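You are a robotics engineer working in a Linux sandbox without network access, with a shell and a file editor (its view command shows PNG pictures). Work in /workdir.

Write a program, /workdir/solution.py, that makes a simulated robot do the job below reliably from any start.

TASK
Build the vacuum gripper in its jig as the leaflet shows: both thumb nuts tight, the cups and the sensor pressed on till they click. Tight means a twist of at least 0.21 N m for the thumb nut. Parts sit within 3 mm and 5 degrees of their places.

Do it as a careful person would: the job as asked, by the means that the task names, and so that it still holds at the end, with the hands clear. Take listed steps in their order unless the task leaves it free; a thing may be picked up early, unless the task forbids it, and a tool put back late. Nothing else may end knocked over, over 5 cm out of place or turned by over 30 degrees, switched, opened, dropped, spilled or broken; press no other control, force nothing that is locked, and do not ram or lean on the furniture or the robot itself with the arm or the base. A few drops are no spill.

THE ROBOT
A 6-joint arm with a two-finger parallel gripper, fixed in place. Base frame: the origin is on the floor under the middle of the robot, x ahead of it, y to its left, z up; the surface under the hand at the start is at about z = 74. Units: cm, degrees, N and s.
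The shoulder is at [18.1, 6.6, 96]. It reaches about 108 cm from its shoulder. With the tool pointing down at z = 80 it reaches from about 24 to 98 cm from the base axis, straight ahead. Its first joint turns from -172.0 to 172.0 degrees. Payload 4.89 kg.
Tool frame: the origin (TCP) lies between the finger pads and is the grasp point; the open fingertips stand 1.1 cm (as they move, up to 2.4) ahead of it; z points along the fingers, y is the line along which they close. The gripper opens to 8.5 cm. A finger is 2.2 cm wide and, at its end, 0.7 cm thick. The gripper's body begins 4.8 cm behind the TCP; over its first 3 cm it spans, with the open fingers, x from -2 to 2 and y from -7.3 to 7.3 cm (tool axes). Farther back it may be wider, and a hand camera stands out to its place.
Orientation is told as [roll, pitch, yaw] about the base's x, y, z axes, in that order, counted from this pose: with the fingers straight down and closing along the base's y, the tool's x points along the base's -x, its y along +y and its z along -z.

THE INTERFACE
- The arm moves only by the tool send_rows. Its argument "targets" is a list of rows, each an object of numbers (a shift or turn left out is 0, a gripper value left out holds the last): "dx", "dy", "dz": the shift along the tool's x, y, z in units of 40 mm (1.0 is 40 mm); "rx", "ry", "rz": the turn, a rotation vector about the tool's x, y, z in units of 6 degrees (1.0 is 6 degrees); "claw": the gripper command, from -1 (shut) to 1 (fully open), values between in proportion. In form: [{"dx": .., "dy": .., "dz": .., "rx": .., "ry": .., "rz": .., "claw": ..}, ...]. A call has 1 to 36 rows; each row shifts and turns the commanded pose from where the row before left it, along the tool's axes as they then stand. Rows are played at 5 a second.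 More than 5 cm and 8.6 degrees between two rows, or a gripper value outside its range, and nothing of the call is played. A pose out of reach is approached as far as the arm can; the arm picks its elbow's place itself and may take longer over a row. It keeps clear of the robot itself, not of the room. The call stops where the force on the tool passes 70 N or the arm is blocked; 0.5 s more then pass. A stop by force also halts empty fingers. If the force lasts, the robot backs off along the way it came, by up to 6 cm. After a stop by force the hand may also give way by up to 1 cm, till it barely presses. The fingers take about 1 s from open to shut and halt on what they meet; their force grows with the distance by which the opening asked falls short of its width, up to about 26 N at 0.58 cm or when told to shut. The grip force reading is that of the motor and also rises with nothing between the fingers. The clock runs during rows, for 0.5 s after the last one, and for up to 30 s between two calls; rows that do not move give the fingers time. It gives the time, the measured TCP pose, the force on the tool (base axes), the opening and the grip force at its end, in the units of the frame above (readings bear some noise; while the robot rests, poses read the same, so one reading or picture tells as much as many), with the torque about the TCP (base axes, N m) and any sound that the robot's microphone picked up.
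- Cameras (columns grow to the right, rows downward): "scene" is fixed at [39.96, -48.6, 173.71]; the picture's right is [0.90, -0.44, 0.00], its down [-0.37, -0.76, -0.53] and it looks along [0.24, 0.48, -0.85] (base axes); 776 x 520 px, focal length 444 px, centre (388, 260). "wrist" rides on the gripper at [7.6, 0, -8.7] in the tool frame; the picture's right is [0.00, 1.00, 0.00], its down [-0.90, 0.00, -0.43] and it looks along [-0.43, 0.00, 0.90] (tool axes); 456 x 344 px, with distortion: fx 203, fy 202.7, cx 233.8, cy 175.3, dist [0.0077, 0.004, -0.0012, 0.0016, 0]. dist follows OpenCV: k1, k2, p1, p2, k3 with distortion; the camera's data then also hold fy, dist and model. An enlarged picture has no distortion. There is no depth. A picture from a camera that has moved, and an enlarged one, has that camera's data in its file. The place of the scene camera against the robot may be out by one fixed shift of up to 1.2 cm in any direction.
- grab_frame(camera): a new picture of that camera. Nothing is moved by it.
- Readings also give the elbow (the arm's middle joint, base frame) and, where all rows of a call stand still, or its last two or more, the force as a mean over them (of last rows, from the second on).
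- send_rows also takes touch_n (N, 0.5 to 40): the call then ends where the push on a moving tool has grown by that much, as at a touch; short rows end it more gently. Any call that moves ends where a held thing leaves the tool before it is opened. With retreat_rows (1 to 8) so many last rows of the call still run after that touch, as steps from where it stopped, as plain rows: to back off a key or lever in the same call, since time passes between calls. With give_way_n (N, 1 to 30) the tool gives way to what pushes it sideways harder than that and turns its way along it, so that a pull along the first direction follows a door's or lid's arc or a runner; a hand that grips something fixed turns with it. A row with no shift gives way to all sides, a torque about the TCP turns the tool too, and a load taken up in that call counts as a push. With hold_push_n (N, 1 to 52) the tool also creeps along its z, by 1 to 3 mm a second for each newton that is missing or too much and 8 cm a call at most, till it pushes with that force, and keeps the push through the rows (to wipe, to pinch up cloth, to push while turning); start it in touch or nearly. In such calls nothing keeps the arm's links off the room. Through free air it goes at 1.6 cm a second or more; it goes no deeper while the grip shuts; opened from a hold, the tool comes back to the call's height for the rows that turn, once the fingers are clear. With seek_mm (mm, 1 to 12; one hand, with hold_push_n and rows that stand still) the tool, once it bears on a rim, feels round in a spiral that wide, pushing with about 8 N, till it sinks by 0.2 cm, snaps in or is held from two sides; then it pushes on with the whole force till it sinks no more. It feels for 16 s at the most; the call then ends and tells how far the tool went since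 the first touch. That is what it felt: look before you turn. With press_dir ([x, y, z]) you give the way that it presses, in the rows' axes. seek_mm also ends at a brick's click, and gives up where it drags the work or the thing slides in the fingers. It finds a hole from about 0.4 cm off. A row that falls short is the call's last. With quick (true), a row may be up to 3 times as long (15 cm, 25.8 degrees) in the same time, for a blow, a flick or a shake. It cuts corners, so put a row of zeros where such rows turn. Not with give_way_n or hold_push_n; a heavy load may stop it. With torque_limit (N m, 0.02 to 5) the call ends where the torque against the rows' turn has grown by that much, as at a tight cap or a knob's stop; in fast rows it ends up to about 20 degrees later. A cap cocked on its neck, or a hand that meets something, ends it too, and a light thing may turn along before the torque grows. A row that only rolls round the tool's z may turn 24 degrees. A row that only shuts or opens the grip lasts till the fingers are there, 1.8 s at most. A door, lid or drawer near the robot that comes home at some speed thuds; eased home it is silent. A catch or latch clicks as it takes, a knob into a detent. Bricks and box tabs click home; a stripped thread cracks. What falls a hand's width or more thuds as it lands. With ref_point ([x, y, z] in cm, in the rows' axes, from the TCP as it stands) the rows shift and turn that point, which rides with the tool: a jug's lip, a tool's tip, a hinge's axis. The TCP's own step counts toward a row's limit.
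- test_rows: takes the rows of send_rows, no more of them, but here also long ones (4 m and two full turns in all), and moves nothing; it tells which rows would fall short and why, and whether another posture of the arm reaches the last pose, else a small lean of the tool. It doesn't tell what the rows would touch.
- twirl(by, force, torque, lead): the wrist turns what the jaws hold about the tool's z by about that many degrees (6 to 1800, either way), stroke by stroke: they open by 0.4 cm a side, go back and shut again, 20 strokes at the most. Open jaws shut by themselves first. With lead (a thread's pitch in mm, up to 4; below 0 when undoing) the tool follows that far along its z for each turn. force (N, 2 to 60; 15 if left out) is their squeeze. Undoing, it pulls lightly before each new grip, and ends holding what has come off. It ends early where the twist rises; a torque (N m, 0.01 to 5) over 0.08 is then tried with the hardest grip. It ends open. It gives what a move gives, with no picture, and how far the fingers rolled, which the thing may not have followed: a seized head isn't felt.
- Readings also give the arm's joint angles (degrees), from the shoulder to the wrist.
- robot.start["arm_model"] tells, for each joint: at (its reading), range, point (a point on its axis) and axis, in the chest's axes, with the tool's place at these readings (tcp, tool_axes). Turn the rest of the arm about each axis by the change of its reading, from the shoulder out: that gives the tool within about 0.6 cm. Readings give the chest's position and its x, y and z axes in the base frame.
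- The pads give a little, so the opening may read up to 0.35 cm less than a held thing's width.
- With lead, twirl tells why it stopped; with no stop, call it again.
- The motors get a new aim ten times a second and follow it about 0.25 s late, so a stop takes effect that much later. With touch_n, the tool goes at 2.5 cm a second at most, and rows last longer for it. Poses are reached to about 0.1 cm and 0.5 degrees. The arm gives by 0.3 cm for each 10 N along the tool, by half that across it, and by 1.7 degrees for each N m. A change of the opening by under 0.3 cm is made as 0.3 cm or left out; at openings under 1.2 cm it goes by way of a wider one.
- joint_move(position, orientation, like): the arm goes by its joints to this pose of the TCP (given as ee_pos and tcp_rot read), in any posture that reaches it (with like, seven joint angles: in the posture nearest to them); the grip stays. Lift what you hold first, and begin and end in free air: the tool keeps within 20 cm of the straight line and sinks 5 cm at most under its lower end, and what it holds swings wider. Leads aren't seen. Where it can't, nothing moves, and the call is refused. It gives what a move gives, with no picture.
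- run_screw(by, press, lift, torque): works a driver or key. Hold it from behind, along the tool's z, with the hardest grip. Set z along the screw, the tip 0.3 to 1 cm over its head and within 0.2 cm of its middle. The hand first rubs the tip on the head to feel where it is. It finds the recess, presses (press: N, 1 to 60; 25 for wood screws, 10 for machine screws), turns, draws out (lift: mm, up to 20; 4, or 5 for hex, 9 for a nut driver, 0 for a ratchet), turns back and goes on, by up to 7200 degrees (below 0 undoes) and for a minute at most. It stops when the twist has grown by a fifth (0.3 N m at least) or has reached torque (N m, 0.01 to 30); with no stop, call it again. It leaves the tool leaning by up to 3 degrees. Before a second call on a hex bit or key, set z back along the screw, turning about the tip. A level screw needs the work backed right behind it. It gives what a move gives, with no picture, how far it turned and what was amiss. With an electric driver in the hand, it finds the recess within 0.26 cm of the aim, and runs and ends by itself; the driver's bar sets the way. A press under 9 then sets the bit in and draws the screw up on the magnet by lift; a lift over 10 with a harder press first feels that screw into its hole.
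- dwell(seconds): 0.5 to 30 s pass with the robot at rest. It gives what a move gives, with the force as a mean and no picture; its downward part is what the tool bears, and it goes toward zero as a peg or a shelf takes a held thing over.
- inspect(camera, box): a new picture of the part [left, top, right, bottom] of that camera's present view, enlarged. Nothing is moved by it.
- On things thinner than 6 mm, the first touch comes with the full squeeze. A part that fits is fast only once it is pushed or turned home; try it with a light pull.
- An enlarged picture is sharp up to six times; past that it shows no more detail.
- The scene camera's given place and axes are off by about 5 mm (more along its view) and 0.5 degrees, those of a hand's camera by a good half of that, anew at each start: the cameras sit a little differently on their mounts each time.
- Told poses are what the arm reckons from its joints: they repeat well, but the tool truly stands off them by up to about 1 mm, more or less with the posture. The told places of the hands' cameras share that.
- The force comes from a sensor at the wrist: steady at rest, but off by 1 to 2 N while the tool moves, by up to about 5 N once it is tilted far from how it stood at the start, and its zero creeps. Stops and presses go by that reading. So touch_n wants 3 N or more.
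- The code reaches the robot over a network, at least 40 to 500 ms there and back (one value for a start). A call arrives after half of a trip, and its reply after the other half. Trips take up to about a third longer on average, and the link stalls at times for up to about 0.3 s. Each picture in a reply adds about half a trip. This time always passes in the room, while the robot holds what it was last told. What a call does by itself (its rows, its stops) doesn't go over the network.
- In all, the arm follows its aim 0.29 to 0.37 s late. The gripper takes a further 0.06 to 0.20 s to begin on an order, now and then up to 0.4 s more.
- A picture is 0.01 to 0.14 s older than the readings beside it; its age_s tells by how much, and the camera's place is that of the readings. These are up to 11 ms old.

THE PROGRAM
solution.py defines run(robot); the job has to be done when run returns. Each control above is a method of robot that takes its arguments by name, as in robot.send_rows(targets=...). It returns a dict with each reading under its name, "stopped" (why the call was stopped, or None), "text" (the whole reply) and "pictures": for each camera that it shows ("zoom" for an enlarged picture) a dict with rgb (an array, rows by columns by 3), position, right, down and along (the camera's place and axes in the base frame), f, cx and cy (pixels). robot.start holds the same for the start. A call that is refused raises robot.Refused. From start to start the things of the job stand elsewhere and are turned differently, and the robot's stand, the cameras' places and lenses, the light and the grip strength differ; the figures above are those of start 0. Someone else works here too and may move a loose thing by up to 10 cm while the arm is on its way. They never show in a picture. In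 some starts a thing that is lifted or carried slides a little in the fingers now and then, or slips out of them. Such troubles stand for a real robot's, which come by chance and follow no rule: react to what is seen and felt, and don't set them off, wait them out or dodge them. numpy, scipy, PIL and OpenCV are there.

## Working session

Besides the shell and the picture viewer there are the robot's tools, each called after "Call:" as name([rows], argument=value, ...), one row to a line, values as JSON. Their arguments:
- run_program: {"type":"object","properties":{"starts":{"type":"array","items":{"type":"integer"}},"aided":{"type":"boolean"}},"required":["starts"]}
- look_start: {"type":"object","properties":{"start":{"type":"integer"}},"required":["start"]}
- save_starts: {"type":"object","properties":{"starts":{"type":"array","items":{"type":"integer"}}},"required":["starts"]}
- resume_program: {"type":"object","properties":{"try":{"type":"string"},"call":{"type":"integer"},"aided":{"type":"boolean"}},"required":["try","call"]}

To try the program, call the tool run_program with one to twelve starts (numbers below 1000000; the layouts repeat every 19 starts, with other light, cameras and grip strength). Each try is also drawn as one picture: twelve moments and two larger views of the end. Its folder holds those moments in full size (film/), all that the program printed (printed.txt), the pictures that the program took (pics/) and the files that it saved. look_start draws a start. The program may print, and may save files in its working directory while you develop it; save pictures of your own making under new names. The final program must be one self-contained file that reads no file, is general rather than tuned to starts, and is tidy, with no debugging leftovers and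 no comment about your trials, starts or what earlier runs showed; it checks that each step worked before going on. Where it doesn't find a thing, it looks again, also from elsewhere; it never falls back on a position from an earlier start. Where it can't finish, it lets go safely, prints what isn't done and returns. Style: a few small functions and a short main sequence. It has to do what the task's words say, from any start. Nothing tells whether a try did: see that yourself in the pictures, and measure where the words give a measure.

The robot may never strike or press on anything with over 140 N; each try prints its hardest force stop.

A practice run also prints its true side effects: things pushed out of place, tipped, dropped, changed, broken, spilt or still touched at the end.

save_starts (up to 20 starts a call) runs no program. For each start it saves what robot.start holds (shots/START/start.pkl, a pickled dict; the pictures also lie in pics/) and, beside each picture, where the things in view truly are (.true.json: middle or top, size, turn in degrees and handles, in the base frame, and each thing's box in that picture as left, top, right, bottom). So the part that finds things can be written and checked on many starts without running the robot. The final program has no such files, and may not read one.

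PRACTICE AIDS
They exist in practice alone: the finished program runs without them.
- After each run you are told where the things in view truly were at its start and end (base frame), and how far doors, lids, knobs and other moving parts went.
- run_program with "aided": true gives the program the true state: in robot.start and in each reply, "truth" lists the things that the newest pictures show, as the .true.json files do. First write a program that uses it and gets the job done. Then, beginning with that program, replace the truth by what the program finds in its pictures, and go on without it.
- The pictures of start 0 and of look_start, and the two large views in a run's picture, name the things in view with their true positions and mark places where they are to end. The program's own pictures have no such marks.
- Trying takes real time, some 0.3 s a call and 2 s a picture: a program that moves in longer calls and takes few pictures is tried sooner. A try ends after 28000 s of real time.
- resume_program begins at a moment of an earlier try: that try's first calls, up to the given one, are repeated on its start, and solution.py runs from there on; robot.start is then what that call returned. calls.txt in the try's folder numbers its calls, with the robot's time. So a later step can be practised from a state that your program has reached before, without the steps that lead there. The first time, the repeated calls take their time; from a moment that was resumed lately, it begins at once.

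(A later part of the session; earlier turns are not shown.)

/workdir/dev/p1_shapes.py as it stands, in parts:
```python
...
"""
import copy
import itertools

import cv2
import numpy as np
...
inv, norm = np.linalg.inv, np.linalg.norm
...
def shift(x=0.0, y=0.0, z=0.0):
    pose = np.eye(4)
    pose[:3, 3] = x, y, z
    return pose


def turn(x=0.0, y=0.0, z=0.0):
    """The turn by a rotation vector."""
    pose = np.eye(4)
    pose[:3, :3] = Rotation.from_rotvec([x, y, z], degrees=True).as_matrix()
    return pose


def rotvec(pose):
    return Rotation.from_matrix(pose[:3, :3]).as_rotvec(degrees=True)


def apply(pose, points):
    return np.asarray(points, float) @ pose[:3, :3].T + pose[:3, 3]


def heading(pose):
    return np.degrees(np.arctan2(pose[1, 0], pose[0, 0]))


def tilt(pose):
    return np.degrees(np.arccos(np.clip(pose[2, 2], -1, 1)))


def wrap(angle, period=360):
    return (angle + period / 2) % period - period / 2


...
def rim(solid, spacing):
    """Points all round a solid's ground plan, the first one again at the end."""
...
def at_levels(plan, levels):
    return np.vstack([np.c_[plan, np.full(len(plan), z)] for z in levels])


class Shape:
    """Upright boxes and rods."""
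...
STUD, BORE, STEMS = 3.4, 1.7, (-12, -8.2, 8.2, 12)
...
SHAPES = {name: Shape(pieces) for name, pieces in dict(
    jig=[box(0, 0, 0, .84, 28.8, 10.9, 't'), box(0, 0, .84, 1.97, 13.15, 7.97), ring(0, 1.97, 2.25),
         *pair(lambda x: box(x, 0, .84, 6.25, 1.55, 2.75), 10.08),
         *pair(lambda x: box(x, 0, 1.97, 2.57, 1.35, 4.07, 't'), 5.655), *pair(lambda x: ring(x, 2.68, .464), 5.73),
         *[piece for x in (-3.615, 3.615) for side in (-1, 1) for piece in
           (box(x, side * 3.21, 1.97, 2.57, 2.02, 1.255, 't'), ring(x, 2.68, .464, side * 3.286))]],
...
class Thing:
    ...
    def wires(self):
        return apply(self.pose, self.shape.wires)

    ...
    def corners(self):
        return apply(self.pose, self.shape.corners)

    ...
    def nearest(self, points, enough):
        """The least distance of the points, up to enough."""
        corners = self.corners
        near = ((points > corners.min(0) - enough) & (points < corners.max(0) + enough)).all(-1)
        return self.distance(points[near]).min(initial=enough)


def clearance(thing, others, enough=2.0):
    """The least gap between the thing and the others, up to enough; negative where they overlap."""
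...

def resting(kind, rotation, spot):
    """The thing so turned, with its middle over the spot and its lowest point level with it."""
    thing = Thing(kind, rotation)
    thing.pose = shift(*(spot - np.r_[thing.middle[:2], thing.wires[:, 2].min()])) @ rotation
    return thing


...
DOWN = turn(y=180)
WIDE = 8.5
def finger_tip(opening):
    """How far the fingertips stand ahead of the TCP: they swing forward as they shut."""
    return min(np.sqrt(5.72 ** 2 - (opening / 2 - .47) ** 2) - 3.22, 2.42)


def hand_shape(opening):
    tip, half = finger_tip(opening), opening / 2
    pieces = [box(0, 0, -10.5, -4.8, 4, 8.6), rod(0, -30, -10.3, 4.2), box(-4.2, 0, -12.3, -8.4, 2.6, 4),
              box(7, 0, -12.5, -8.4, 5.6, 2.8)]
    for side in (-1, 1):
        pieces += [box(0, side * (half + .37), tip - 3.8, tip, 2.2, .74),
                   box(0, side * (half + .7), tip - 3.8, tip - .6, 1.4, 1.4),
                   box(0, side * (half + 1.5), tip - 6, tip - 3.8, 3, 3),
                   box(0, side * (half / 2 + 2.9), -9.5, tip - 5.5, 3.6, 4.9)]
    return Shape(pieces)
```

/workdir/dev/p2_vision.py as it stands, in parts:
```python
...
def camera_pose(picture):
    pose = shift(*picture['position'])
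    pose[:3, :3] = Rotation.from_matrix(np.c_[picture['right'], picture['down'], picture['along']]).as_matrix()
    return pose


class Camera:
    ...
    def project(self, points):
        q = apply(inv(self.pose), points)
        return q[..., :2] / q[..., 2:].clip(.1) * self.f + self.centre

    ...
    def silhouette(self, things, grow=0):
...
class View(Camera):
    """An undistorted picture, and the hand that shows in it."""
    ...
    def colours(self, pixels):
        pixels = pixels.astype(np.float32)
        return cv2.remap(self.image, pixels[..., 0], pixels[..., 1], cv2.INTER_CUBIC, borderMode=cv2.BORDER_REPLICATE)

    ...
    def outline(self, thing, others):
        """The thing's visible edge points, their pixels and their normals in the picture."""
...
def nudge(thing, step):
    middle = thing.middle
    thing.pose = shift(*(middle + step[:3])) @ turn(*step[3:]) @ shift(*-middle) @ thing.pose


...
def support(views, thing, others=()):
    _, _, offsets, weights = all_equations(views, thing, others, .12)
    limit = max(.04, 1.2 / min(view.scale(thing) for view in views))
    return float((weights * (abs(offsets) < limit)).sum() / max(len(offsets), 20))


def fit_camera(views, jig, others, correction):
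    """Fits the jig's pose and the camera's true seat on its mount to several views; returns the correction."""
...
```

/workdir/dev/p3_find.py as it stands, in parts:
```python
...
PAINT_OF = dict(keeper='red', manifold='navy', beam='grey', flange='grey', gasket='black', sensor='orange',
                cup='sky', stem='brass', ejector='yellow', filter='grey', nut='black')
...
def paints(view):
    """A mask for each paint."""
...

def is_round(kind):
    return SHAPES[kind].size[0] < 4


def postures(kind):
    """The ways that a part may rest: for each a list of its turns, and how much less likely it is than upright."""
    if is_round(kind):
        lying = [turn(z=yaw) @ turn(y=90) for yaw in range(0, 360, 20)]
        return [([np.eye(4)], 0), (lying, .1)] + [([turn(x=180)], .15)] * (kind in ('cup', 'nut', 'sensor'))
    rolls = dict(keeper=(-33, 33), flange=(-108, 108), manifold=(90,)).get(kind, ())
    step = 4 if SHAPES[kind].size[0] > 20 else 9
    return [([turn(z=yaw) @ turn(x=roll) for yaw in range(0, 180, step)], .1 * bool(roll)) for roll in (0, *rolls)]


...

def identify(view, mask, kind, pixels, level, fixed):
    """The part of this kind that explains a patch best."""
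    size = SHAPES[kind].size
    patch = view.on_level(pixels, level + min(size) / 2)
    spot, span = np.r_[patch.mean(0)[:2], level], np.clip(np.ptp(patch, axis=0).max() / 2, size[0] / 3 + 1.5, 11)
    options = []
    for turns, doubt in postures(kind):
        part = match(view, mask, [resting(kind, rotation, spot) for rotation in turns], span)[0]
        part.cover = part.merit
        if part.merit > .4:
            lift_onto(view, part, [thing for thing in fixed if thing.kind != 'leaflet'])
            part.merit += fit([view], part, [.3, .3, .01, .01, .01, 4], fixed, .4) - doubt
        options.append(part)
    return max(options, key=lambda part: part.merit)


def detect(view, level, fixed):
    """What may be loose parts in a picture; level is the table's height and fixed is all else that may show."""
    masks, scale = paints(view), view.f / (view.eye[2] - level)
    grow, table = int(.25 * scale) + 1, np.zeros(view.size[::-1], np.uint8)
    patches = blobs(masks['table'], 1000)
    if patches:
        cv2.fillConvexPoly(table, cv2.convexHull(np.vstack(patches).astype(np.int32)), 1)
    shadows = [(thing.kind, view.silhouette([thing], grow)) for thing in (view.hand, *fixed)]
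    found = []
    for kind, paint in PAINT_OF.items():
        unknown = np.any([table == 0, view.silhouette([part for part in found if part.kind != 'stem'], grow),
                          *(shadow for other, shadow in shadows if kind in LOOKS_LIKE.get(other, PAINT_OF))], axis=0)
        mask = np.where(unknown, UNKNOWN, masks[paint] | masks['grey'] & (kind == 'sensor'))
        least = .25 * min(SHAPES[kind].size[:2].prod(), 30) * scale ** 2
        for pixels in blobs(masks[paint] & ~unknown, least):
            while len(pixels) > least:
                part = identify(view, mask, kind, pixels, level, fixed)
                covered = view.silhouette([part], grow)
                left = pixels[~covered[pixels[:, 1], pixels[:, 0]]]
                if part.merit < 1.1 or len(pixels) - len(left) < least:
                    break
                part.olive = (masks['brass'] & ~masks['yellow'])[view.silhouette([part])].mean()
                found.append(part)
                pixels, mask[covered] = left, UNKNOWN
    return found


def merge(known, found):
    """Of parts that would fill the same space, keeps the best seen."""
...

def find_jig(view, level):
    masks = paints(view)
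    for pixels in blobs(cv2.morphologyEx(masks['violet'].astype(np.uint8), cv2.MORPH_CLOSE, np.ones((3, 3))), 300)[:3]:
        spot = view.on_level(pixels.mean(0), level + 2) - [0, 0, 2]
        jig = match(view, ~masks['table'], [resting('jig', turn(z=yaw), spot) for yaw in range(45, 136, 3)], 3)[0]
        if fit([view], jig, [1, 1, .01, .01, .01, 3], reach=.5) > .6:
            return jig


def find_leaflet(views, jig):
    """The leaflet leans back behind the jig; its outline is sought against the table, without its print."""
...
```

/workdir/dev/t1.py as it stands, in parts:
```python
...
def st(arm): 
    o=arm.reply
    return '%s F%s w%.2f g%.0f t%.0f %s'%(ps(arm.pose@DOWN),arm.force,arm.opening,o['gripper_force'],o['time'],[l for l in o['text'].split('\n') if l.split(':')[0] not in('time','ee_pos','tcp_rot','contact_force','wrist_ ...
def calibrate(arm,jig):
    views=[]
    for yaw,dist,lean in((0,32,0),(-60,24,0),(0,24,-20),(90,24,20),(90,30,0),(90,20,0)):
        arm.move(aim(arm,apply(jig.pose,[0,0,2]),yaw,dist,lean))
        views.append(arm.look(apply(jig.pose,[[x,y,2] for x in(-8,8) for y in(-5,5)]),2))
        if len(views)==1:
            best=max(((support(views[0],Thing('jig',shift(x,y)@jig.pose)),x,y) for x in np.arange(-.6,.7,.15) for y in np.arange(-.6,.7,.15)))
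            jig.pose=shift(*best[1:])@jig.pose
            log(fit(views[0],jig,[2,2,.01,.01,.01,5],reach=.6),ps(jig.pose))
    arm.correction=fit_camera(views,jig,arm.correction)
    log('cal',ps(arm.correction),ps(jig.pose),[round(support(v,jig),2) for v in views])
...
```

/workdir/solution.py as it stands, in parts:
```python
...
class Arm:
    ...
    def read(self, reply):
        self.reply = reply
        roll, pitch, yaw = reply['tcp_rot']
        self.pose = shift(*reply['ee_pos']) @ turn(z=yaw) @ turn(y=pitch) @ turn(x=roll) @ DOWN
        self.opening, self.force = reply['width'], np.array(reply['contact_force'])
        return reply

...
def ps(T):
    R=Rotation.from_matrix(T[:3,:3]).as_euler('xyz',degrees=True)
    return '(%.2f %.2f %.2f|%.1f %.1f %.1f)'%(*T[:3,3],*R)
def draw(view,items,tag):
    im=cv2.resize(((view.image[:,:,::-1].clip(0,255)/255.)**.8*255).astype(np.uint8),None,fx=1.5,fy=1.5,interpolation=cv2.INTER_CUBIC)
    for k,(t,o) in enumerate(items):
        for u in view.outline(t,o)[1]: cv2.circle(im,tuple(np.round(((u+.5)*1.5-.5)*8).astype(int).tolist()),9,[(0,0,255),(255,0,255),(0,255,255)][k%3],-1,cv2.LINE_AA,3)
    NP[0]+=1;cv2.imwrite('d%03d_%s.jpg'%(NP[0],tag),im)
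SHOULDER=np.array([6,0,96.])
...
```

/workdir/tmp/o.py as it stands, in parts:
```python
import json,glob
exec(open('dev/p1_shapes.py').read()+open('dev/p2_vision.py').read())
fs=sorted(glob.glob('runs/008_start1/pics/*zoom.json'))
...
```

```bash
cd /workdir && cp dev/p4_arm.py dev/old_p4.py && python3 - <<'E'
s=open('dev/p1_shapes.py').read()
s=s.replace("import copy\nimport itertools","import copy\nimport functools\nimport itertools\nfrom collections import namedtuple")
s=s.replace("def hand_shape(opening):","@functools.lru_cache\ndef hand_shape(opening):")
s=s.replace("    return Shape(pieces)\n","    return Shape(pieces)\n\n\ndef hand_at(pose, opening):\n    return Thing('hand', pose, hand_shape(round(opening, 1)))\n")
s=s.replace('''def resting(''','''def is_round(kind):
    return SHAPES[kind].size[0] < 4


def resting(''')
open('dev/p1_shapes.py','w').write(s)
s=open('dev/p3_find.py').read()
s=s.replace('''def is_round(kind):
    return SHAPES[kind].size[0] < 4


''','')
s=s.replace("rolls = dict(keeper=(-33, 33), flange=(-108, 108), manifold=(90,)).get(kind, ())","rolls = (0, -33, 33) if kind == 'keeper' else (0,)").replace("for roll in (0, *rolls)]","for roll in rolls]")
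s=s.replace("        part.cover = part.merit\n","")
s=s.replace("                part.olive = (masks['brass'] & ~masks['yellow'])[view.silhouette([part])].mean()\n","                part.merit += min(scale, 25) / 100\n")
s=s.replace('''def find_jig(''','''def is_gone(view, part):
    """Whether the picture shows bare table where the part was."""
    shadow = view.silhouette([part])
    return shadow.sum() > 30 and paints(view)['table'][shadow].mean() > .55


def is_upside_down(view, cartridge):
    """A cartridge's two dark O-rings lie near its foot."""
    eye = apply(inv(cartridge.pose), view.eye)
    angles = np.arctan2(eye[1], eye[0]) + np.linspace(-.7, .7, 9)
    levels = np.arange(.3, 1.45, .04)
    dips = []
    for z in (levels, 3.1 - levels):
        points = apply(cartridge.pose, at_levels(.6 * np.c_[np.cos(angles), np.sin(angles)], z))
        green = np.median(view.colours(view.project(points).reshape(len(z), -1, 2))[..., 1], axis=1)
        dips.append(1 - green.min() / np.median(green))
    return dips[1] > max(.25, 2 * dips[0])


def find_jig(''')
open('dev/p3_find.py','w').write(s)
E
cat > dev/p4_arm.py <<'E'


# ---------------------------------------------------------------- the arm

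SHOULDER = np.array([6, 0, 96])


class Setback(Exception):
    """Something went wrong; it may be tried again."""


def bearing(point):
    return np.degrees(np.arctan2(point[1], point[0] - SHOULDER[0]))


def outward(angle, point):
    """The turn that leans downward fingers away from the robot."""
    return turn(z=bearing(point)) @ turn(y=-angle) @ turn(z=-bearing(point))


def lean_and_yaw(pose):
    """The hand's lean as a rotation vector, and its yaw as the last joint can take it."""
    axis = np.cross([0, 0, -1], pose[:3, 2])
    lean = axis / max(norm(axis), 1e-9) * tilt(pose @ DOWN)
    ahead = bearing(wrist_joints(pose)[-1])
    return np.r_[lean, ahead + wrap(heading(turn(*-lean) @ pose @ DOWN) - ahead)]


def wrist_joints(pose):
    """The middles of the wrist's three housings, from the hand back to the forearm."""
    last = pose[:3, 3] - 24.2 * pose[:3, 2]
    azimuth = np.radians(bearing(last)) - np.arcsin(13.3 / max(norm((last - SHOULDER)[:2]), 13.3))
    side = np.array([-np.sin(azimuth), np.cos(azimuth), 0])
    link = np.cross(side, pose[:3, 2])
    middle = last + 10 * link / norm(link)
    return np.array([last, middle, middle - 13.3 * side])


def in_reach(pose, limit=80.8):
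    forearm_end = wrist_joints(pose)[-1]
    return 18 < norm(forearm_end - SHOULDER) < limit and abs(lean_and_yaw(pose)[3] - bearing(forearm_end)) < 150


def raised(pose, z):
    """The pose at another height, drawn in toward the robot if it has to be."""
    pose = shift(z=z - pose[2, 3]) @ pose
    while norm(wrist_joints(pose)[-1] - SHOULDER) > 80.8:
        pose = shift(*apply(turn(z=bearing(pose[:3, 3])), [-.5, 0, 0])) @ pose
    return pose


def between(start, goal, step):
    """Poses along the straight way, both ends included."""
    a, b = (np.r_[pose[:3, 3], lean_and_yaw(pose)] for pose in (start, goal))
    count = int(max(norm((b - a)[:3]) / step, (norm((b - a)[3:6]) + abs((b - a)[6])) / 8)) + 1
    return [shift(*v[:3]) @ turn(*v[3:6]) @ turn(z=v[6]) @ DOWN for v in np.linspace(a, b, count + 1)]


def row(start, goal):
    change = inv(start) @ goal
    return dict(zip(('dx', 'dy', 'dz', 'rx', 'ry', 'rz'), map(float, np.r_[change[:3, 3] / 4, rotvec(change) / 6])))


def claw(opening):
    return dict(claw=float(np.clip(2 * opening / WIDE - 1, -1, 1)))


class Arm:
    """The robot's controls in terms of poses. load is the part in the fingers, posed in the tool frame."""

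    def __init__(self, robot):
        self.robot, self.load, self.sounds = robot, None, []
        self.read(robot.start)
        exact = self.pose.copy()
        exact[:3, :3] = Rotation.from_matrix(np.transpose(robot.start['arm_model']['tool_axes'])).as_matrix()
        self.lens = robot.start['pictures']['wrist']
        self.mount, self.correction = inv(exact) @ camera_pose(self.lens), np.eye(4)

    def read(self, reply):
        roll, pitch, yaw = reply['tcp_rot']
        self.pose = shift(*reply['ee_pos']) @ turn(z=yaw) @ turn(y=pitch) @ turn(x=roll) @ DOWN
        self.opening, self.force = reply['width'], np.array(reply['contact_force'])
        self.sounds += [text for text in reply['text'].splitlines() if text.startswith('heard')]
        return reply

    @property
    def held(self):
        """The load as it stands in the room."""
        return Thing(self.load.kind, self.pose @ self.load.pose)

    def play(self, rows, **options):
        """Plays rows; True if they ran to their end. Only rows that feel their way are expected to stop."""
        for first in range(0, len(rows), 36):
            stopped = self.read(self.robot.send_rows(targets=rows[first:first + 36], **options))['stopped']
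            if self.load and self.opening < GRIPS[self.load.kind].width - .65:
                raise Setback(f'the {self.load.kind} slipped out')
            if stopped and not options:
                raise Setback(f'the arm was stopped: {stopped}')
            if stopped:
                return False
        return True

    def move(self, *poses, step=3.5, opening=None, **options):
        """Moves straight from pose to pose, with a pause at each corner."""
        rows = []
        for start, goal in zip((self.pose, *poses), poses):
            way = between(start, goal, step)
            rows += [{}] * bool(rows) + [row(a, b) for a, b in zip(way, way[1:])]
        if opening:
            rows[0].update(claw(opening))
        return self.play(rows, **options)

    def rise(self, height, step=1.0, **options):
        return self.move(shift(z=height) @ self.pose, step=step, **options)

    def settle(self, goal):
        for _ in range(3):
            self.move(goal, step=1)
            if norm((self.pose - goal)[:2, 3]) < .04 and norm(rotvec(inv(goal) @ self.pose)) < .35:
                return

    def relax(self):
        """Takes the push off the tool."""
        if self.force[2] > 3:
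            self.rise(.03 * self.force[2])

    def grip(self, opening):
        self.play([claw(opening)])

    def release(self):
        self.load = None
        self.grip(self.opening + 1.2)

    def picture(self, left=0, top=0, right=1, bottom=1):
        """A part of the wrist camera's view, given in shares of its width and height."""
        height, width = self.lens['rgb'].shape[:2]
        box = [int(round(edge)) for edge in (left * width, top * height, right * width, bottom * height)]
        picture = self.robot.inspect(camera='wrist', box=box)['pictures']['zoom']
        return View(picture, self.correction, hand_at(self.pose, self.opening))

    def look(self, points, margin):
        """An enlarged picture that takes in the points."""
        lens = self.lens
        q = apply(inv(self.pose @ self.mount @ self.correction), points)
        depth, size = q[:, 2:].clip(3), np.array(lens['rgb'].shape[1::-1])
        shares = (q[:, :2] / depth * lens['f'] + [lens['cx'], lens['cy']]) / size
        pad = margin * lens['f'] / depth / size
        low, high = (shares - pad).min(0).clip(0, 1), (shares + pad).max(0).clip(0, 1)
        span = max((high - low).max(), 1 / 6)
        low = ((low + high - span) / 2).clip(0, 1 - span)
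        return self.picture(*low, *(low + span))
E
cat > dev/p5_table.py <<'E'


# ---------------------------------------------------------------- the table: what is where, and ways through it

Grip = namedtuple('Grip', 'width tips')  # tips: how far above the part's foot the fingertips come
GRIPS = dict(flange=Grip(4.8, 1.2), gasket=Grip(4.8, -.25), manifold=Grip(4.8, .8), ejector=Grip(1.2, 2.1),
             filter=Grip(1.2, 2.1), beam=Grip(3.6, .2), stem=Grip(1.2, 1.5), keeper=Grip(2.8, .03),
             nut=Grip(2.8, .35), cup=Grip(2.7, .9), sensor=Grip(1.8, 1.2))
Grasp = namedtuple('Grasp', 'pose opening final')  # final: the part can be built in without a new grip
APPROACH = 3.2


def grasp_options(part):
    """Ways to take a part as (cost, the hand's turn, the point between the fingertips, final)."""
    tips, slant, size = GRIPS[part.kind].tips, tilt(part.pose), part.shape.size
    if is_round(part.kind) and 40 < slant < 140:
        toward_top = heading(part.pose @ turn(y=-90))
        for pitch, flip in itertools.product((45, 40, 50, 0), (0, 180)):
            point = apply(part.pose, [0, 0, max(.4 * size[2], 1.05)]) if pitch else part.middle - [0, 0, 1]
            yield (0 if pitch else 1), turn(z=toward_top) @ turn(y=pitch) @ turn(z=flip) @ DOWN, point, False
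        return
    yaws = range(-120, 121, 15) if is_round(part.kind) else heading(part.pose) + np.array([0, 180])
    pitches = (-45, 45) if slant >= 140 else (0, -12, 12, -20, 20, -28, 28, -35, 35)
    places = (0, -2.5, 2.5, -5, 5) if size[0] > 20 else (0,)
    for yaw, pitch, lean, along in itertools.product(yaws, pitches, (0, 4, 8), places):
        point = apply(part.pose, [along, 0, tips]) if slant < 6 else apply(part.pose, [along, 0, size[2] / 2])
        point = point - [0, 0, 1.2 * (6 <= slant < 140)]
        final = slant < 2.5 and not pitch and not lean
        cost = abs(wrap(yaw)) / 900 + abs(along) / 15 + (0 if final else 1 + abs(pitch) / 60 + lean / 16)
        yield cost, outward(lean, point) @ turn(z=yaw) @ turn(y=pitch) @ DOWN, point, final


def gripped(part, pose):
    """The part in the tool frame once the pads have centred it and laid it flat between them."""
    load = Thing(part.kind, inv(pose) @ part.pose)
    if is_round(part.kind):
        axis = load.pose[:3, 2]
        spin = np.cross(axis, axis * [1, 0, 1])
    else:
        side = load.pose[:3, 1] * np.sign(load.pose[1, 1])
        spin = np.cross(side, [0, 1, 0]) * [side[1] > .97, 0, 1]
    nudge(load, np.r_[0, 0, 0, np.degrees(spin)])
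    nudge(load, np.r_[0, -load.middle[1], 0, 0, 0, 0])
    return load


class Table:
    """The fixtures, the parts that are built in and those that lie loose, and the arm among them."""

    def __init__(self, arm):
        self.arm, self.level, self.jig = arm, 74.0, None
        self.fixtures, self.built, self.loose = [], [], []

    def others(self, *skip):
        return [thing for thing in self.fixtures + self.built + self.loose if thing not in skip]

    def room(self, pose, opening, skip=None):
        """The least gap that the hand, its load and the wrist would have, up to 2 cm."""
        things, load = self.others(skip), self.arm.load
        bodies = [hand_at(pose, opening)] + ([Thing(load.kind, pose @ load.pose)] if load else [])
        joints = wrist_joints(pose)
        return min(*(clearance(body, things) for body in bodies), joints[:, 2].min() - self.level - 7,
                   *(thing.nearest(joints, 8.5) - 6.5 for thing in things))

    def is_clear(self, path, opening):
        """Whether a path keeps its distance; near its ends it may be as tight as they are."""
        poses = [pose for a, b in zip(path, path[1:]) for pose in between(a, b, 1.5)]
        gone = np.r_[0, np.cumsum([norm((a - b)[:3, 3]) for a, b in zip(poses, poses[1:])])]
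        first, last = self.room(path[0], opening), self.room(path[-1], opening)
        needed = np.minimum(first - .15 + (gone - 4).clip(0) / 3, last - .15 + (gone[-1] - gone - 4).clip(0) / 3)
        return all(self.room(pose, opening) > min(gap, 1.8) for pose, gap in zip(poses[::-1], needed[::-1]))

    def travel(self, goal, opening=None):
        """Goes to a pose by the lowest way that is clear."""
        start = self.arm.pose
        heights = np.arange(max(start[2, 3], goal[2, 3], self.level + 9), self.level + 42, 3)
        paths = [[start, raised(start, z), raised(goal, z), goal] for z in heights]
        if min(start[2, 3], goal[2, 3]) > self.level + 9 or norm((start - goal)[:2, 3]) < 5:
            paths.insert(0, [start, goal])
        for path in paths:
            if self.is_clear(path, opening or self.arm.opening):
                return self.arm.move(*[b for a, b in zip(path, path[1:]) if not np.allclose(a, b)], opening=opening)
        raise Setback('there is no clear way')

    def face(self, target, distance, yaw=0, sight=15, pitch=0, opening=None):
        """Brings the wrist camera to about that distance from the target."""
        for back, lean, spin in itertools.product((0, 5, 12), range(0, 45, 4), (yaw, bearing(target))):
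            rotation = outward(lean, target) @ turn(z=spin) @ DOWN @ turn(y=pitch)
            eye = target - (distance + back) * (rotation @ turn(y=-sight))[:3, 2]
            pose = shift(*(eye - apply(rotation, self.arm.mount[:3, 3]))) @ rotation
            if in_reach(pose, 80) and self.room(pose, opening or self.arm.opening) > 1.9:
                return self.travel(pose, opening)
        raise Setback('there is no place to look from')

    # ---- looking

    def locate_jig(self):
        self.arm.move(raised(self.arm.pose, self.level + 36), opening=WIDE)
        for x, y in ((72, 0), (66, -25), (66, 25), (85, 0), (55, 0)):
            self.face(np.array([x, y, self.level]), 48, sight=10)
            view = self.arm.picture()
            self.jig = find_jig(view, self.level)
            if self.jig:
                self.fixtures = [self.jig, Thing('racks', self.jig.pose), Thing('rests', self.jig.pose)]
                self.fixtures.append(find_leaflet([view], self.jig))
                return
        raise Setback('the jig is not in sight')

    def survey(self, aside=0, distance=38):
        """Looks over the whole table."""
        views = []
        for ahead, way in ((-16, 1), (13, -1)):
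            for left in (-39, -13, 14, 41)[::way]:
                self.face(self.jig.pose[:3, 3] + [ahead + aside / 2, left + aside, 0], distance, sight=8, opening=WIDE)
                views.append(self.arm.picture(.18, 0, .84, .66))
        self.fixtures[-1] = find_leaflet(views[4:], self.jig)
        for view in views:
            self.update(view)

    def calibrate(self):
        """Finds how the camera sits on the hand, and the jig's exact pose, from several sides."""
        arm, views = self.arm, []
        nest = apply(self.jig.pose, [[x, y, 2] for x in (-8, 8) for y in (-5, 5)])
        for yaw, distance, pitch in ((-90, 22, 0), (-60, 30, 15), (0, 24, -20), (90, 24, 20), (90, 32, 0), (90, 21, -10)):
            self.face(nest.mean(0), distance, yaw, 20, pitch)
            views.append(arm.look(nest, 2))
        arm.correction = fit_camera(views, self.jig, self.loose, arm.correction)
        if support(views, self.jig, self.loose) < .6:
            raise Setback('the jig cannot be measured')
        rise, self.level = self.jig.pose[2, 3] - self.level, self.jig.pose[2, 3]
        for thing in self.loose:
            thing.pose = shift(z=rise) @ thing.pose
        for thing in self.fixtures[1:3]:
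            thing.pose = self.jig.pose

    def update(self, view):
        still = [part for part in self.loose if not is_gone(view, part)]
        self.loose = merge(still, detect(view, self.level, self.fixtures + self.built))

    def examine(self, part, yaw=0):
        """Looks at a loose part from close by; returns it as it is found there, or None, and the picture."""
        self.face(part.middle, 21 + part.shape.size[0] / 2.5, yaw)
        view = self.arm.look(part.corners, 4)
        self.loose.remove(part)
        self.update(view)
        for other in self.loose:
            if other.kind == part.kind and norm(other.middle - part.middle) < 2 + part.shape.size[0] / 8:
                return other, view
        self.update(self.arm.picture())
        return None, view

    # ---- taking and putting down

    def plan_grasp(self, part, yaw=None):
        """The grasp with the most room for its cost, or None."""
        best, best_score, width = None, -9, GRIPS[part.kind].width
        for cost, rotation, point, final in sorted(grasp_options(part), key=lambda option: option[0]):
            if 1.2 - cost < best_score:
                break
            pose = shift(*point) @ rotation @ shift(z=-finger_tip(width))
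            pose = shift(z=max(0, self.level + .1 - hand_at(pose, width).wires[:, 2].min())) @ pose
            if not in_reach(pose) or not in_reach(shift(z=2) @ pose):
                continue
            for play, penalty in ((1.3, 0), (.7, .35)):
                way = [pose @ shift(z=-back) for back in (0, APPROACH / 2, APPROACH)]
                gap = min(self.room(at, width + play, part) for at in way)
                score = min(gap, 1.2) - cost - penalty
                score -= 0 if yaw is None else min(abs(lean_and_yaw(pose)[3] - yaw) / 60, .2)
                if gap > .12 and score > best_score and clearance(hand_at(pose, width + play), [part]) > .1:
                    best, best_score = Grasp(pose, width + play, final), score
        return best

    def measure(self, views, part):
        """Fits a loose part to pictures from two sides; False if it does not fit them."""
        lying, propped = 40 < tilt(part.pose) < 140, part.wires[:, 2].min() > self.level + .15
        slant = 8 if lying or part.kind == 'keeper' else 3 * propped + .01
        spread = [.5, .5, .6 if propped or slant > 1 else .02, slant, slant, 3]
        fit(views, part, spread, self.others(part), .5)
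        if part.kind in ('ejector', 'filter') and is_upside_down(views[-1], part):
            part.pose = part.pose @ shift(z=part.shape.size[2]) @ turn(x=180)
        return support(views[-1:], part, self.others(part)) > .45

    def take(self, part, view):
        """Grips a loose part that the view shows, and lifts it; True if it can be built in with this grip."""
        arm, grasp = self.arm, self.plan_grasp(part)
        if grasp:
            self.travel(grasp.pose @ shift(z=-APPROACH), grasp.opening)
            if not self.measure([view, arm.look(part.corners, 1)], part):
                self.loose.remove(part)
                self.update(arm.picture())
                raise Setback(f'the {part.kind} is not where it was')
            grasp = self.plan_grasp(part, lean_and_yaw(grasp.pose)[3])
        if not grasp:
            raise Setback(f'there is no room to take the {part.kind}')
        self.travel(grasp.pose @ shift(z=-APPROACH), grasp.opening)
        arm.move(grasp.pose, step=1, touch_n=6)
        if norm((arm.pose - grasp.pose)[:3, 3]) > .4:
            raise Setback(f'the fingers met something at the {part.kind}')
        arm.grip(0)
        if abs(arm.opening - GRIPS[part.kind].width) > .5:
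            arm.grip(grasp.opening)
            raise Setback(f'the fingers missed the {part.kind}')
        self.loose.remove(part)
        arm.load = gripped(part, arm.pose)
        arm.load.merit = self.sight_load([.08, .04, .03, .3, .3, .3])
        arm.rise(2)
        return grasp.final

    def sight_load(self, spread, view=None):
        """Fits the load's pose in the fingers; returns how well it fits."""
        held = self.arm.held
        fitting = fit([view or self.arm.look(held.corners, .5)], held, spread, self.built, .2, self.arm.pose)
        self.arm.load.pose = inv(self.arm.pose) @ held.pose
        return fitting

    def plan_rest(self):
        """Where the hand has to go to put its load on free table, nearer to upright if it can be."""
        held, pose, width = self.arm.held, self.arm.pose, GRIPS[self.arm.load.kind].width
        axis = np.cross(held.pose[:3, 2], [0, 0, 1])
        upright = turn(*axis / max(norm(axis), 1e-9) * tilt(held.pose))
        over = [turn(*pose[:3, 1] * angle) for angle in (-90, 90)] if tilt(held.pose) > 140 else []
        spots = [self.jig.pose[:3, 3] + [x, y, 0] for x in (-13, -18, -23) for y in range(-40, 41, 4)]
        spots.sort(key=lambda spot: norm(spot - held.middle) + 3 * max(0, norm((spot - SHOULDER)[:2]) - 72))
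        for space, righting, spot in itertools.product((2.0, .8), (upright, *over, np.eye(4)), spots):
            rotation = shift(*-(righting @ held.pose)[:3, 3]) @ righting @ held.pose
            for spin in (0, 45, -45, 90, -90, 135, -135, 180):
                part = resting(held.kind, turn(z=spin) @ rotation, spot)
                goal = part.pose @ inv(self.arm.load.pose)
                drop = self.level + .05 - hand_at(goal, width).wires[:, 2].min()
                if drop > (.1 if righting is upright else .5) or tilt(goal @ DOWN) > 53:
                    break
                if (part.corners[:, 0].min() > self.jig.pose[0, 3] - 28 and in_reach(goal, 78)
                        and clearance(part, self.others(), 4) > 1.7 * space and self.room(goal, width + 1.2) > space - .1):
                    return shift(z=max(drop, 0)) @ goal
        raise Setback(f'there is no room to put the {held.kind} down')

    def put_down(self):
        arm, goal = self.arm, self.plan_rest()
        self.travel(shift(z=2) @ goal)
        arm.move(shift(z=-.05) @ goal, step=.5, touch_n=4)
        self.let_go()

    def let_go(self):
        """Leaves the load where it is as a loose part, and draws the hand back."""
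        part = self.arm.held
        part.merit = 2
        self.arm.relax()
        self.arm.release()
        self.loose.append(part)
        self.arm.move(self.arm.pose @ shift(z=-APPROACH), step=1.5)
E
cat > dev/p6_task.py <<'E'


# ---------------------------------------------------------------- the job

# base: the part that it goes in or on; x: its place along the base; z: its foot's height above the table when home;
# entry: how far above home it first meets its base.
Step = namedtuple('Step', 'kind base x z entry')
STEPS = [Step('flange', 'jig', 0, 1.0, 1.1), Step('gasket', 'flange', 0, 3.3, 6.6),
         Step('manifold', 'flange', 0, 3.6, 6.3),
         *[Step(kind, 'manifold', x, 4.3, 1.9) for kind, x in (('ejector', -BORE), ('filter', 0), ('ejector', BORE))],
         Step('beam', 'flange', 0, 6.2, 3.7), *[Step('stem', 'beam', x, 6.55, .85) for x in STEMS],
         Step('keeper', 'beam', 0, 7.4, 3.5), *[Step('nut', 'flange', x, 8.0, 1.9) for x in (-STUD, STUD)],
         *[Step('cup', 'stem', x, 10.15, .75) for x in STEMS], Step('sensor', 'keeper', 0, 7.45, .55)]
PRESS, TWIST, PITCH = 27, .3, 1.25


def base_of(table, step):
    spot = apply(table.jig.pose, [step.x, 0, step.z])
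    return min((part for part in (table.jig, *table.built) if part.kind == step.base),
               key=lambda part: norm(part.middle - spot))


def seat_of(table, step):
    """The pose that the step's part has when it is home."""
    base = base_of(table, step)
    level = shift(*base.pose[:2, 3], table.level + step.z)
    return level @ turn(z=heading(base.pose)) @ shift(0 if is_round(base.kind) else step.x)


def find(table, kind):
    """A loose part of the kind and a close picture of it; looks over the table again if none is known."""
    searches = [(7, 34), (-7, 42), (0, 28)]
    for _ in range(12):
        plans = [(part, table.plan_grasp(part)) for part in table.loose if part.kind == kind]
        needed = sum(step.kind == kind for step in STEPS[len(table.built):])
        plans = sorted(plans, key=lambda plan: -plan[0].merit)[:needed]
        doubtful = [part for part in table.loose if PAINT_OF[part.kind] in ('yellow', 'brass') and part.merit < 1.85]
        if plans:
            part, grasp = max(plans, key=lambda plan: (plan[1] is not None, bool(plan[1] and plan[1].final)))
            part, view = table.examine(part, lean_and_yaw(grasp.pose)[3] if grasp else 0)
            if part:
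                return part, view
        elif searches:
            table.survey(*searches.pop(0))
    raise Setback(f'no {kind} is to be found')


def fetch(table, kind):
    """Ends with a part of the kind in a grip that it can be built in with."""
    for _ in range(5):
        part, view = find(table, kind)
        if table.take(part, view):
            return
        table.put_down()
    raise Setback(f'the {kind} cannot be got into a good grip')


def line_up(table, step):
    """Holds the load just over its place, after a look at both; returns the seat."""
    arm, load = table.arm, table.arm.load
    over = seat_of(table, step) @ shift(z=step.entry + 2)
    if is_round(load.kind):
        load.pose = load.pose @ turn(z=-heading(DOWN @ load.pose))
    flips = [load.pose @ turn(z=angle) for angle in (0, 180)]
    load.pose = min(flips, key=lambda pose: abs(lean_and_yaw(over @ inv(pose))[3] - lean_and_yaw(arm.pose)[3] - 10))
    table.travel(over @ inv(load.pose))
    view = arm.look(np.vstack([arm.held.corners, arm.held.corners - [0, 0, 2.5]]), .5)
    if table.sight_load([.04, .03, .12, .2, .3, .2], view) < .7 * load.merit:
        raise Setback(f'the {load.kind} has slid in the fingers')
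    base = base_of(table, step)
    if base is not table.jig:
        fit([view], base, [.06, .06, .001, .001, .001, .1], [*table.others(base), arm.held], .25)
    seat = seat_of(table, step)
    arm.settle(seat @ shift(z=step.entry + .35) @ inv(load.pose))
    return seat


def height(arm, seat):
    return (inv(seat) @ arm.held.pose)[2, 3]


def lower(arm, seat, step, end):
    """Lowers the load to that height over its seat, feeling for the hole where it meets a rim."""
    for _ in range(3):
        arm.rise(end - .15 - height(arm, seat), step=.3, touch_n=7)
        stuck = height(arm, seat)
        if stuck < end + .2:
            return
        arm.play([{}] * 4, hold_push_n=10, seek_mm=3)
        arm.relax()
        if height(arm, seat) < end + .2:
            return
        if height(arm, seat) > stuck - .15:
            break
    raise Setback(f'the {step.kind} does not go in')


def press_home(arm, seat, step):
    arm.sounds.clear()
    arm.rise(-.2 - height(arm, seat), step=.3, touch_n=7)
    if not arm.sounds and height(arm, seat) > step.entry - .12:
        arm.play([{}] * 4, hold_push_n=PRESS, seek_mm=2)
    if not arm.sounds:
        arm.play([{}] * 8, hold_push_n=PRESS)
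    arm.relax()
    if not arm.sounds:
        raise Setback(f'the {step.kind} did not click')


def screw_down(arm, seat):
    """Turns the nut that sits on its stud till it is tight."""
    arm.release()
    arm.settle(shift(*seat[:2, 3], arm.pose[2, 3]) @ turn(z=lean_and_yaw(arm.pose)[3]) @ DOWN)
    for _ in range(6):
        if 'torque asked for' in arm.read(arm.robot.twirl(by=1800, force=20, torque=TWIST, lead=PITCH))['text']:
            return
    raise Setback('the nut does not get tight')


def is_home(table, step):
    """Looks whether the step's part is home, and notes it as built in if so."""
    table.face(apply(seat_of(table, step), [0, 0, 1]), 18 + SHAPES[step.kind].size[2], lean_and_yaw(table.arm.pose)[3], 20)
    part = Thing(step.kind, seat_of(table, step))
    view = table.arm.look(part.corners, 3 if is_round(step.kind) else 1)
    plates = [plate for plate in table.built if not is_round(plate.kind)]
    if plates:
        before = plates[-1].pose
        fit([view], plates[-1], [.1, .1, .001, .001, .001, .5], [*table.others(plates[-1]), part], .25)
        for other in table.built:
            if other is not plates[-1]:
                other.pose = plates[-1].pose @ inv(before) @ other.pose
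    part.pose = seat = seat_of(table, step)
    fitting = fit([view], part, [.06, .06, .4, .5, .5, .7], table.others(), .3)
    off = inv(seat) @ part.pose
    if fitting < .45 or norm(off[:2, 3]) > .25 or abs(off[2, 3]) > .22 or tilt(off) > 2.5:
        return False
    part.pose = seat
    fit([view], part, [.1, .1, .001, .001, .001, .001 if is_round(part.kind) else .7], table.others(), .2)
    table.built.append(part)
    return True


def build_in(table, step):
    arm, seat = table.arm, line_up(table, step)
    if step.kind in ('cup', 'sensor'):
        press_home(arm, seat, step)
    else:
        lower(arm, seat, step, dict(gasket=.45, nut=.86).get(step.kind, 0))
    if step.kind == 'nut':
        screw_down(arm, seat)
    else:
        arm.relax()
        arm.release()
    arm.rise(step.entry + 2 if step.kind == 'gasket' else 4, step=1.5)
    if not is_home(table, step):
        raise Setback(f'the {step.kind} is not home')


def recover(table):
    """Gets the hand into free air, empty, and takes a new look at what is under it."""
    arm = table.arm
    if arm.load and arm.opening < GRIPS[arm.load.kind].width - .65:
        arm.load = None
    arm.move(raised(arm.pose, max(arm.pose[2, 3], table.level + 16)), step=1.5)
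    if arm.load:
        table.put_down()
    else:
        table.update(arm.picture())


def do(table, step):
    for attempt in range(6):
        try:
            if attempt:
                recover(table)
            fetch(table, step.kind)
            return build_in(table, step)
        except Setback as setback:
            print(f'{setback}')
    raise Setback(f'gave up on the {step.kind}')


def run(robot):
    table = Table(Arm(robot))
    try:
        table.locate_jig()
        table.survey()
        table.calibrate()
        for step in STEPS:
            do(table, step)
        print('The gripper is built.')
    except (Setback, robot.Refused) as trouble:
        print(f'Stopped: {trouble}. Not built in:', ', '.join(step.kind for step in STEPS[len(table.built):]))
    table.arm.move(raised(table.arm.pose, table.level + 30))
E
cat > dev/dbg.py <<'E'


# ======== DEV ONLY
import time,os,pickle,traceback
np.set_printoptions(precision=2,suppress=True,linewidth=200)
LOG=open('log.txt','w');NP=[0];DEPTH=[0];T0=time.time();ARM=[None]
def log(*a): print(' '*DEPTH[0]+' '.join(map(str,a)),file=LOG,flush=True)
def ps(T): return '(%.2f %.2f %.2f|%.1f %.1f %.1f)'%(*T[:3,3],*Rotation.from_matrix(T[:3,:3]).as_euler('xyz',degrees=True))
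def sh(x):
    if isinstance(x,Thing): return '%s%s m%.2f'%(x.kind,ps(x.pose),x.merit)
    if isinstance(x,Grasp): return 'G%s o%.1f %s'%(ps(x.pose@DOWN),x.opening,x.final)
    if isinstance(x,Step): return '%s@%s'%(x.kind,x.x)
    if isinstance(x,np.ndarray): return ps(x) if x.shape==(4,4) else str(x) if x.size<7 else ''
    if isinstance(x,(list,tuple)): return ' '.join(sh(y) for y in x)
    if isinstance(x,float): return '%.2f'%x
    return str(x) if isinstance(x,(str,int,bool,np.bool_,type(None))) else ''
def draw(view,things,tag):
    im=cv2.resize(((view.image[:,:,::-1].clip(0,255)/255.)**.8*255).astype(np.uint8),None,fx=1.5,fy=1.5,interpolation=cv2.INTER_CUBIC)
    for k,(t,o) in enumerate(things):
        U=view.outline(t,o)[1]
        for u in U: cv2.circle(im,tuple(np.round(((u+.5)*1.5-.5)*8).astype(int).tolist()),8,[(0,0,255),(255,0,255),(0,255,255)][k%3],-1,cv2.LINE_AA,3)
        if len(things)>1 and len(U): cv2.putText(im,'%s %.2f'%(t.kind,t.merit),tuple((U.min(0)*1.5).astype(int).tolist()),0,.45,(0,255,255))
    NP[0]+=1;cv2.imwrite('d%03d_%s.jpg'%(NP[0],tag),im);return 'd%03d'%NP[0]
def trace(owner,name,quiet=False):
    f=getattr(owner,name) if owner else globals()[name]
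    def g(*a,**k):
        if not quiet: log('>',name,sh(a),'t%.0f r%.0f'%(ARM[0].time,time.time()-T0))
        DEPTH[0]+=1
        try: r=f(*a,**k)
        except Exception as e:
            DEPTH[0]-=1
            if not getattr(e,'seen',0): log('!!',name,repr(e));e.seen=1
            raise
        DEPTH[0]-=1
        if r is not None: log('<',name,sh(r))
        return r
    setattr(owner,name,g) if owner else globals().__setitem__(name,g)
SKIP=('time','ee_pos','tcp_rot','contact_force','wrist_torque','width','gripper_force','joint angles','elbow','chest position','chest axes','mean force')
_read=Arm.read;NC=[-1]
def read(self,o):
    ARM[0]=self;self.time=o['time'];r=_read(self,o);NC[0]+=1
    ex=[l.replace('the force on the tool changed by as much as was asked','TOUCH').split('; the commanded')[0] for l in o['text'].split('\n') if l and l.split(':')[0] not in SKIP and not l.startswith('joints allow')]
    log('.',NC[0],ps(self.pose@DOWN),'F%s w%.2f t%.1f'%(self.force,self.opening,o['time']),ex or '');return r
Arm.read=read
_pic=Arm.picture
def picture(self,*a): NC[0]+=1;return _pic(self,*a)
Arm.picture=picture
_fit=fit
def fit(views,thing,spread,others=(),reach=.3,axes=np.eye(4)):
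    old=thing.pose;r=_fit(views,thing,spread,others,reach,axes)
    import sys
    who=sys._getframe(1).f_code.co_name
    if who not in('identify','<lambda>','find_jig') and not QUIET[0]:
        d=inv(axes)[:3,:3]@(thing.middle-apply(old,thing.shape.middle));q=inv(axes)[:3,:3]@rotvec(thing.pose@inv(old))
        log('fit',who,thing.kind,'%.2f'%r,'d',d,q,ps(thing.pose),draw(views[-1],[(thing,others)],who+'_'+thing.kind))
    return r
QUIET=[0]
_upd=Table.update
def update(self,view):
    old=list(self.loose);_upd(self,view);new=[p for p in self.loose if p not in old]
    log('update',draw(view,[(p,[]) for p in new],'update'),'+',sh(new),'-',sh([p for p in old if p not in self.loose and not any(q.kind==p.kind and norm(q.middle-p.middle)<.6 for q in new)]))
Table.update=update
for n in('survey','calibrate','examine','take','put_down'): trace(Table,n)
for n in('plan_grasp','plan_rest'): trace(Table,n,True)
for n in('do','line_up','lower','press_home','screw_down','is_home','recover'): trace(None,n)
trace(None,'height',True)
_cal=Table.calibrate
def calibrate(self):
    _cal(self);log('corr',ps(self.arm.correction),'jig',ps(self.jig.pose),'leaflet',ps(self.fixtures[-1].pose));[log(sh(p)) for p in self.loose]
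Table.calibrate=calibrate
_do=do
def do(table,step):
    pickle.dump(dict(call=NC[0],corr=table.arm.correction,mount=table.arm.mount,level=table.level,**{k:[(t.kind,t.pose,t.merit) for t in getattr(table,k)] for k in('fixtures','built','loose')}),open('state%02d.pkl'%len(table.built),'wb'))
    return _do(table,step)
E
cat > dev/build.sh <<'E'
#!/bin/bash
# dev/build.sh [final | extra files...]
cd /workdir
cat dev/p1_shapes.py dev/p2_vision.py dev/p3_find.py dev/p4_arm.py dev/p5_table.py dev/p6_task.py > solution.py
if [ "$1" != final ]; then cat dev/dbg.py "$@" >> solution.py; fi
python3 -m py_compile solution.py && wc -l solution.py
E
chmod +x dev/build.sh; dev/build.sh
```

```text
1224 solution.py
```

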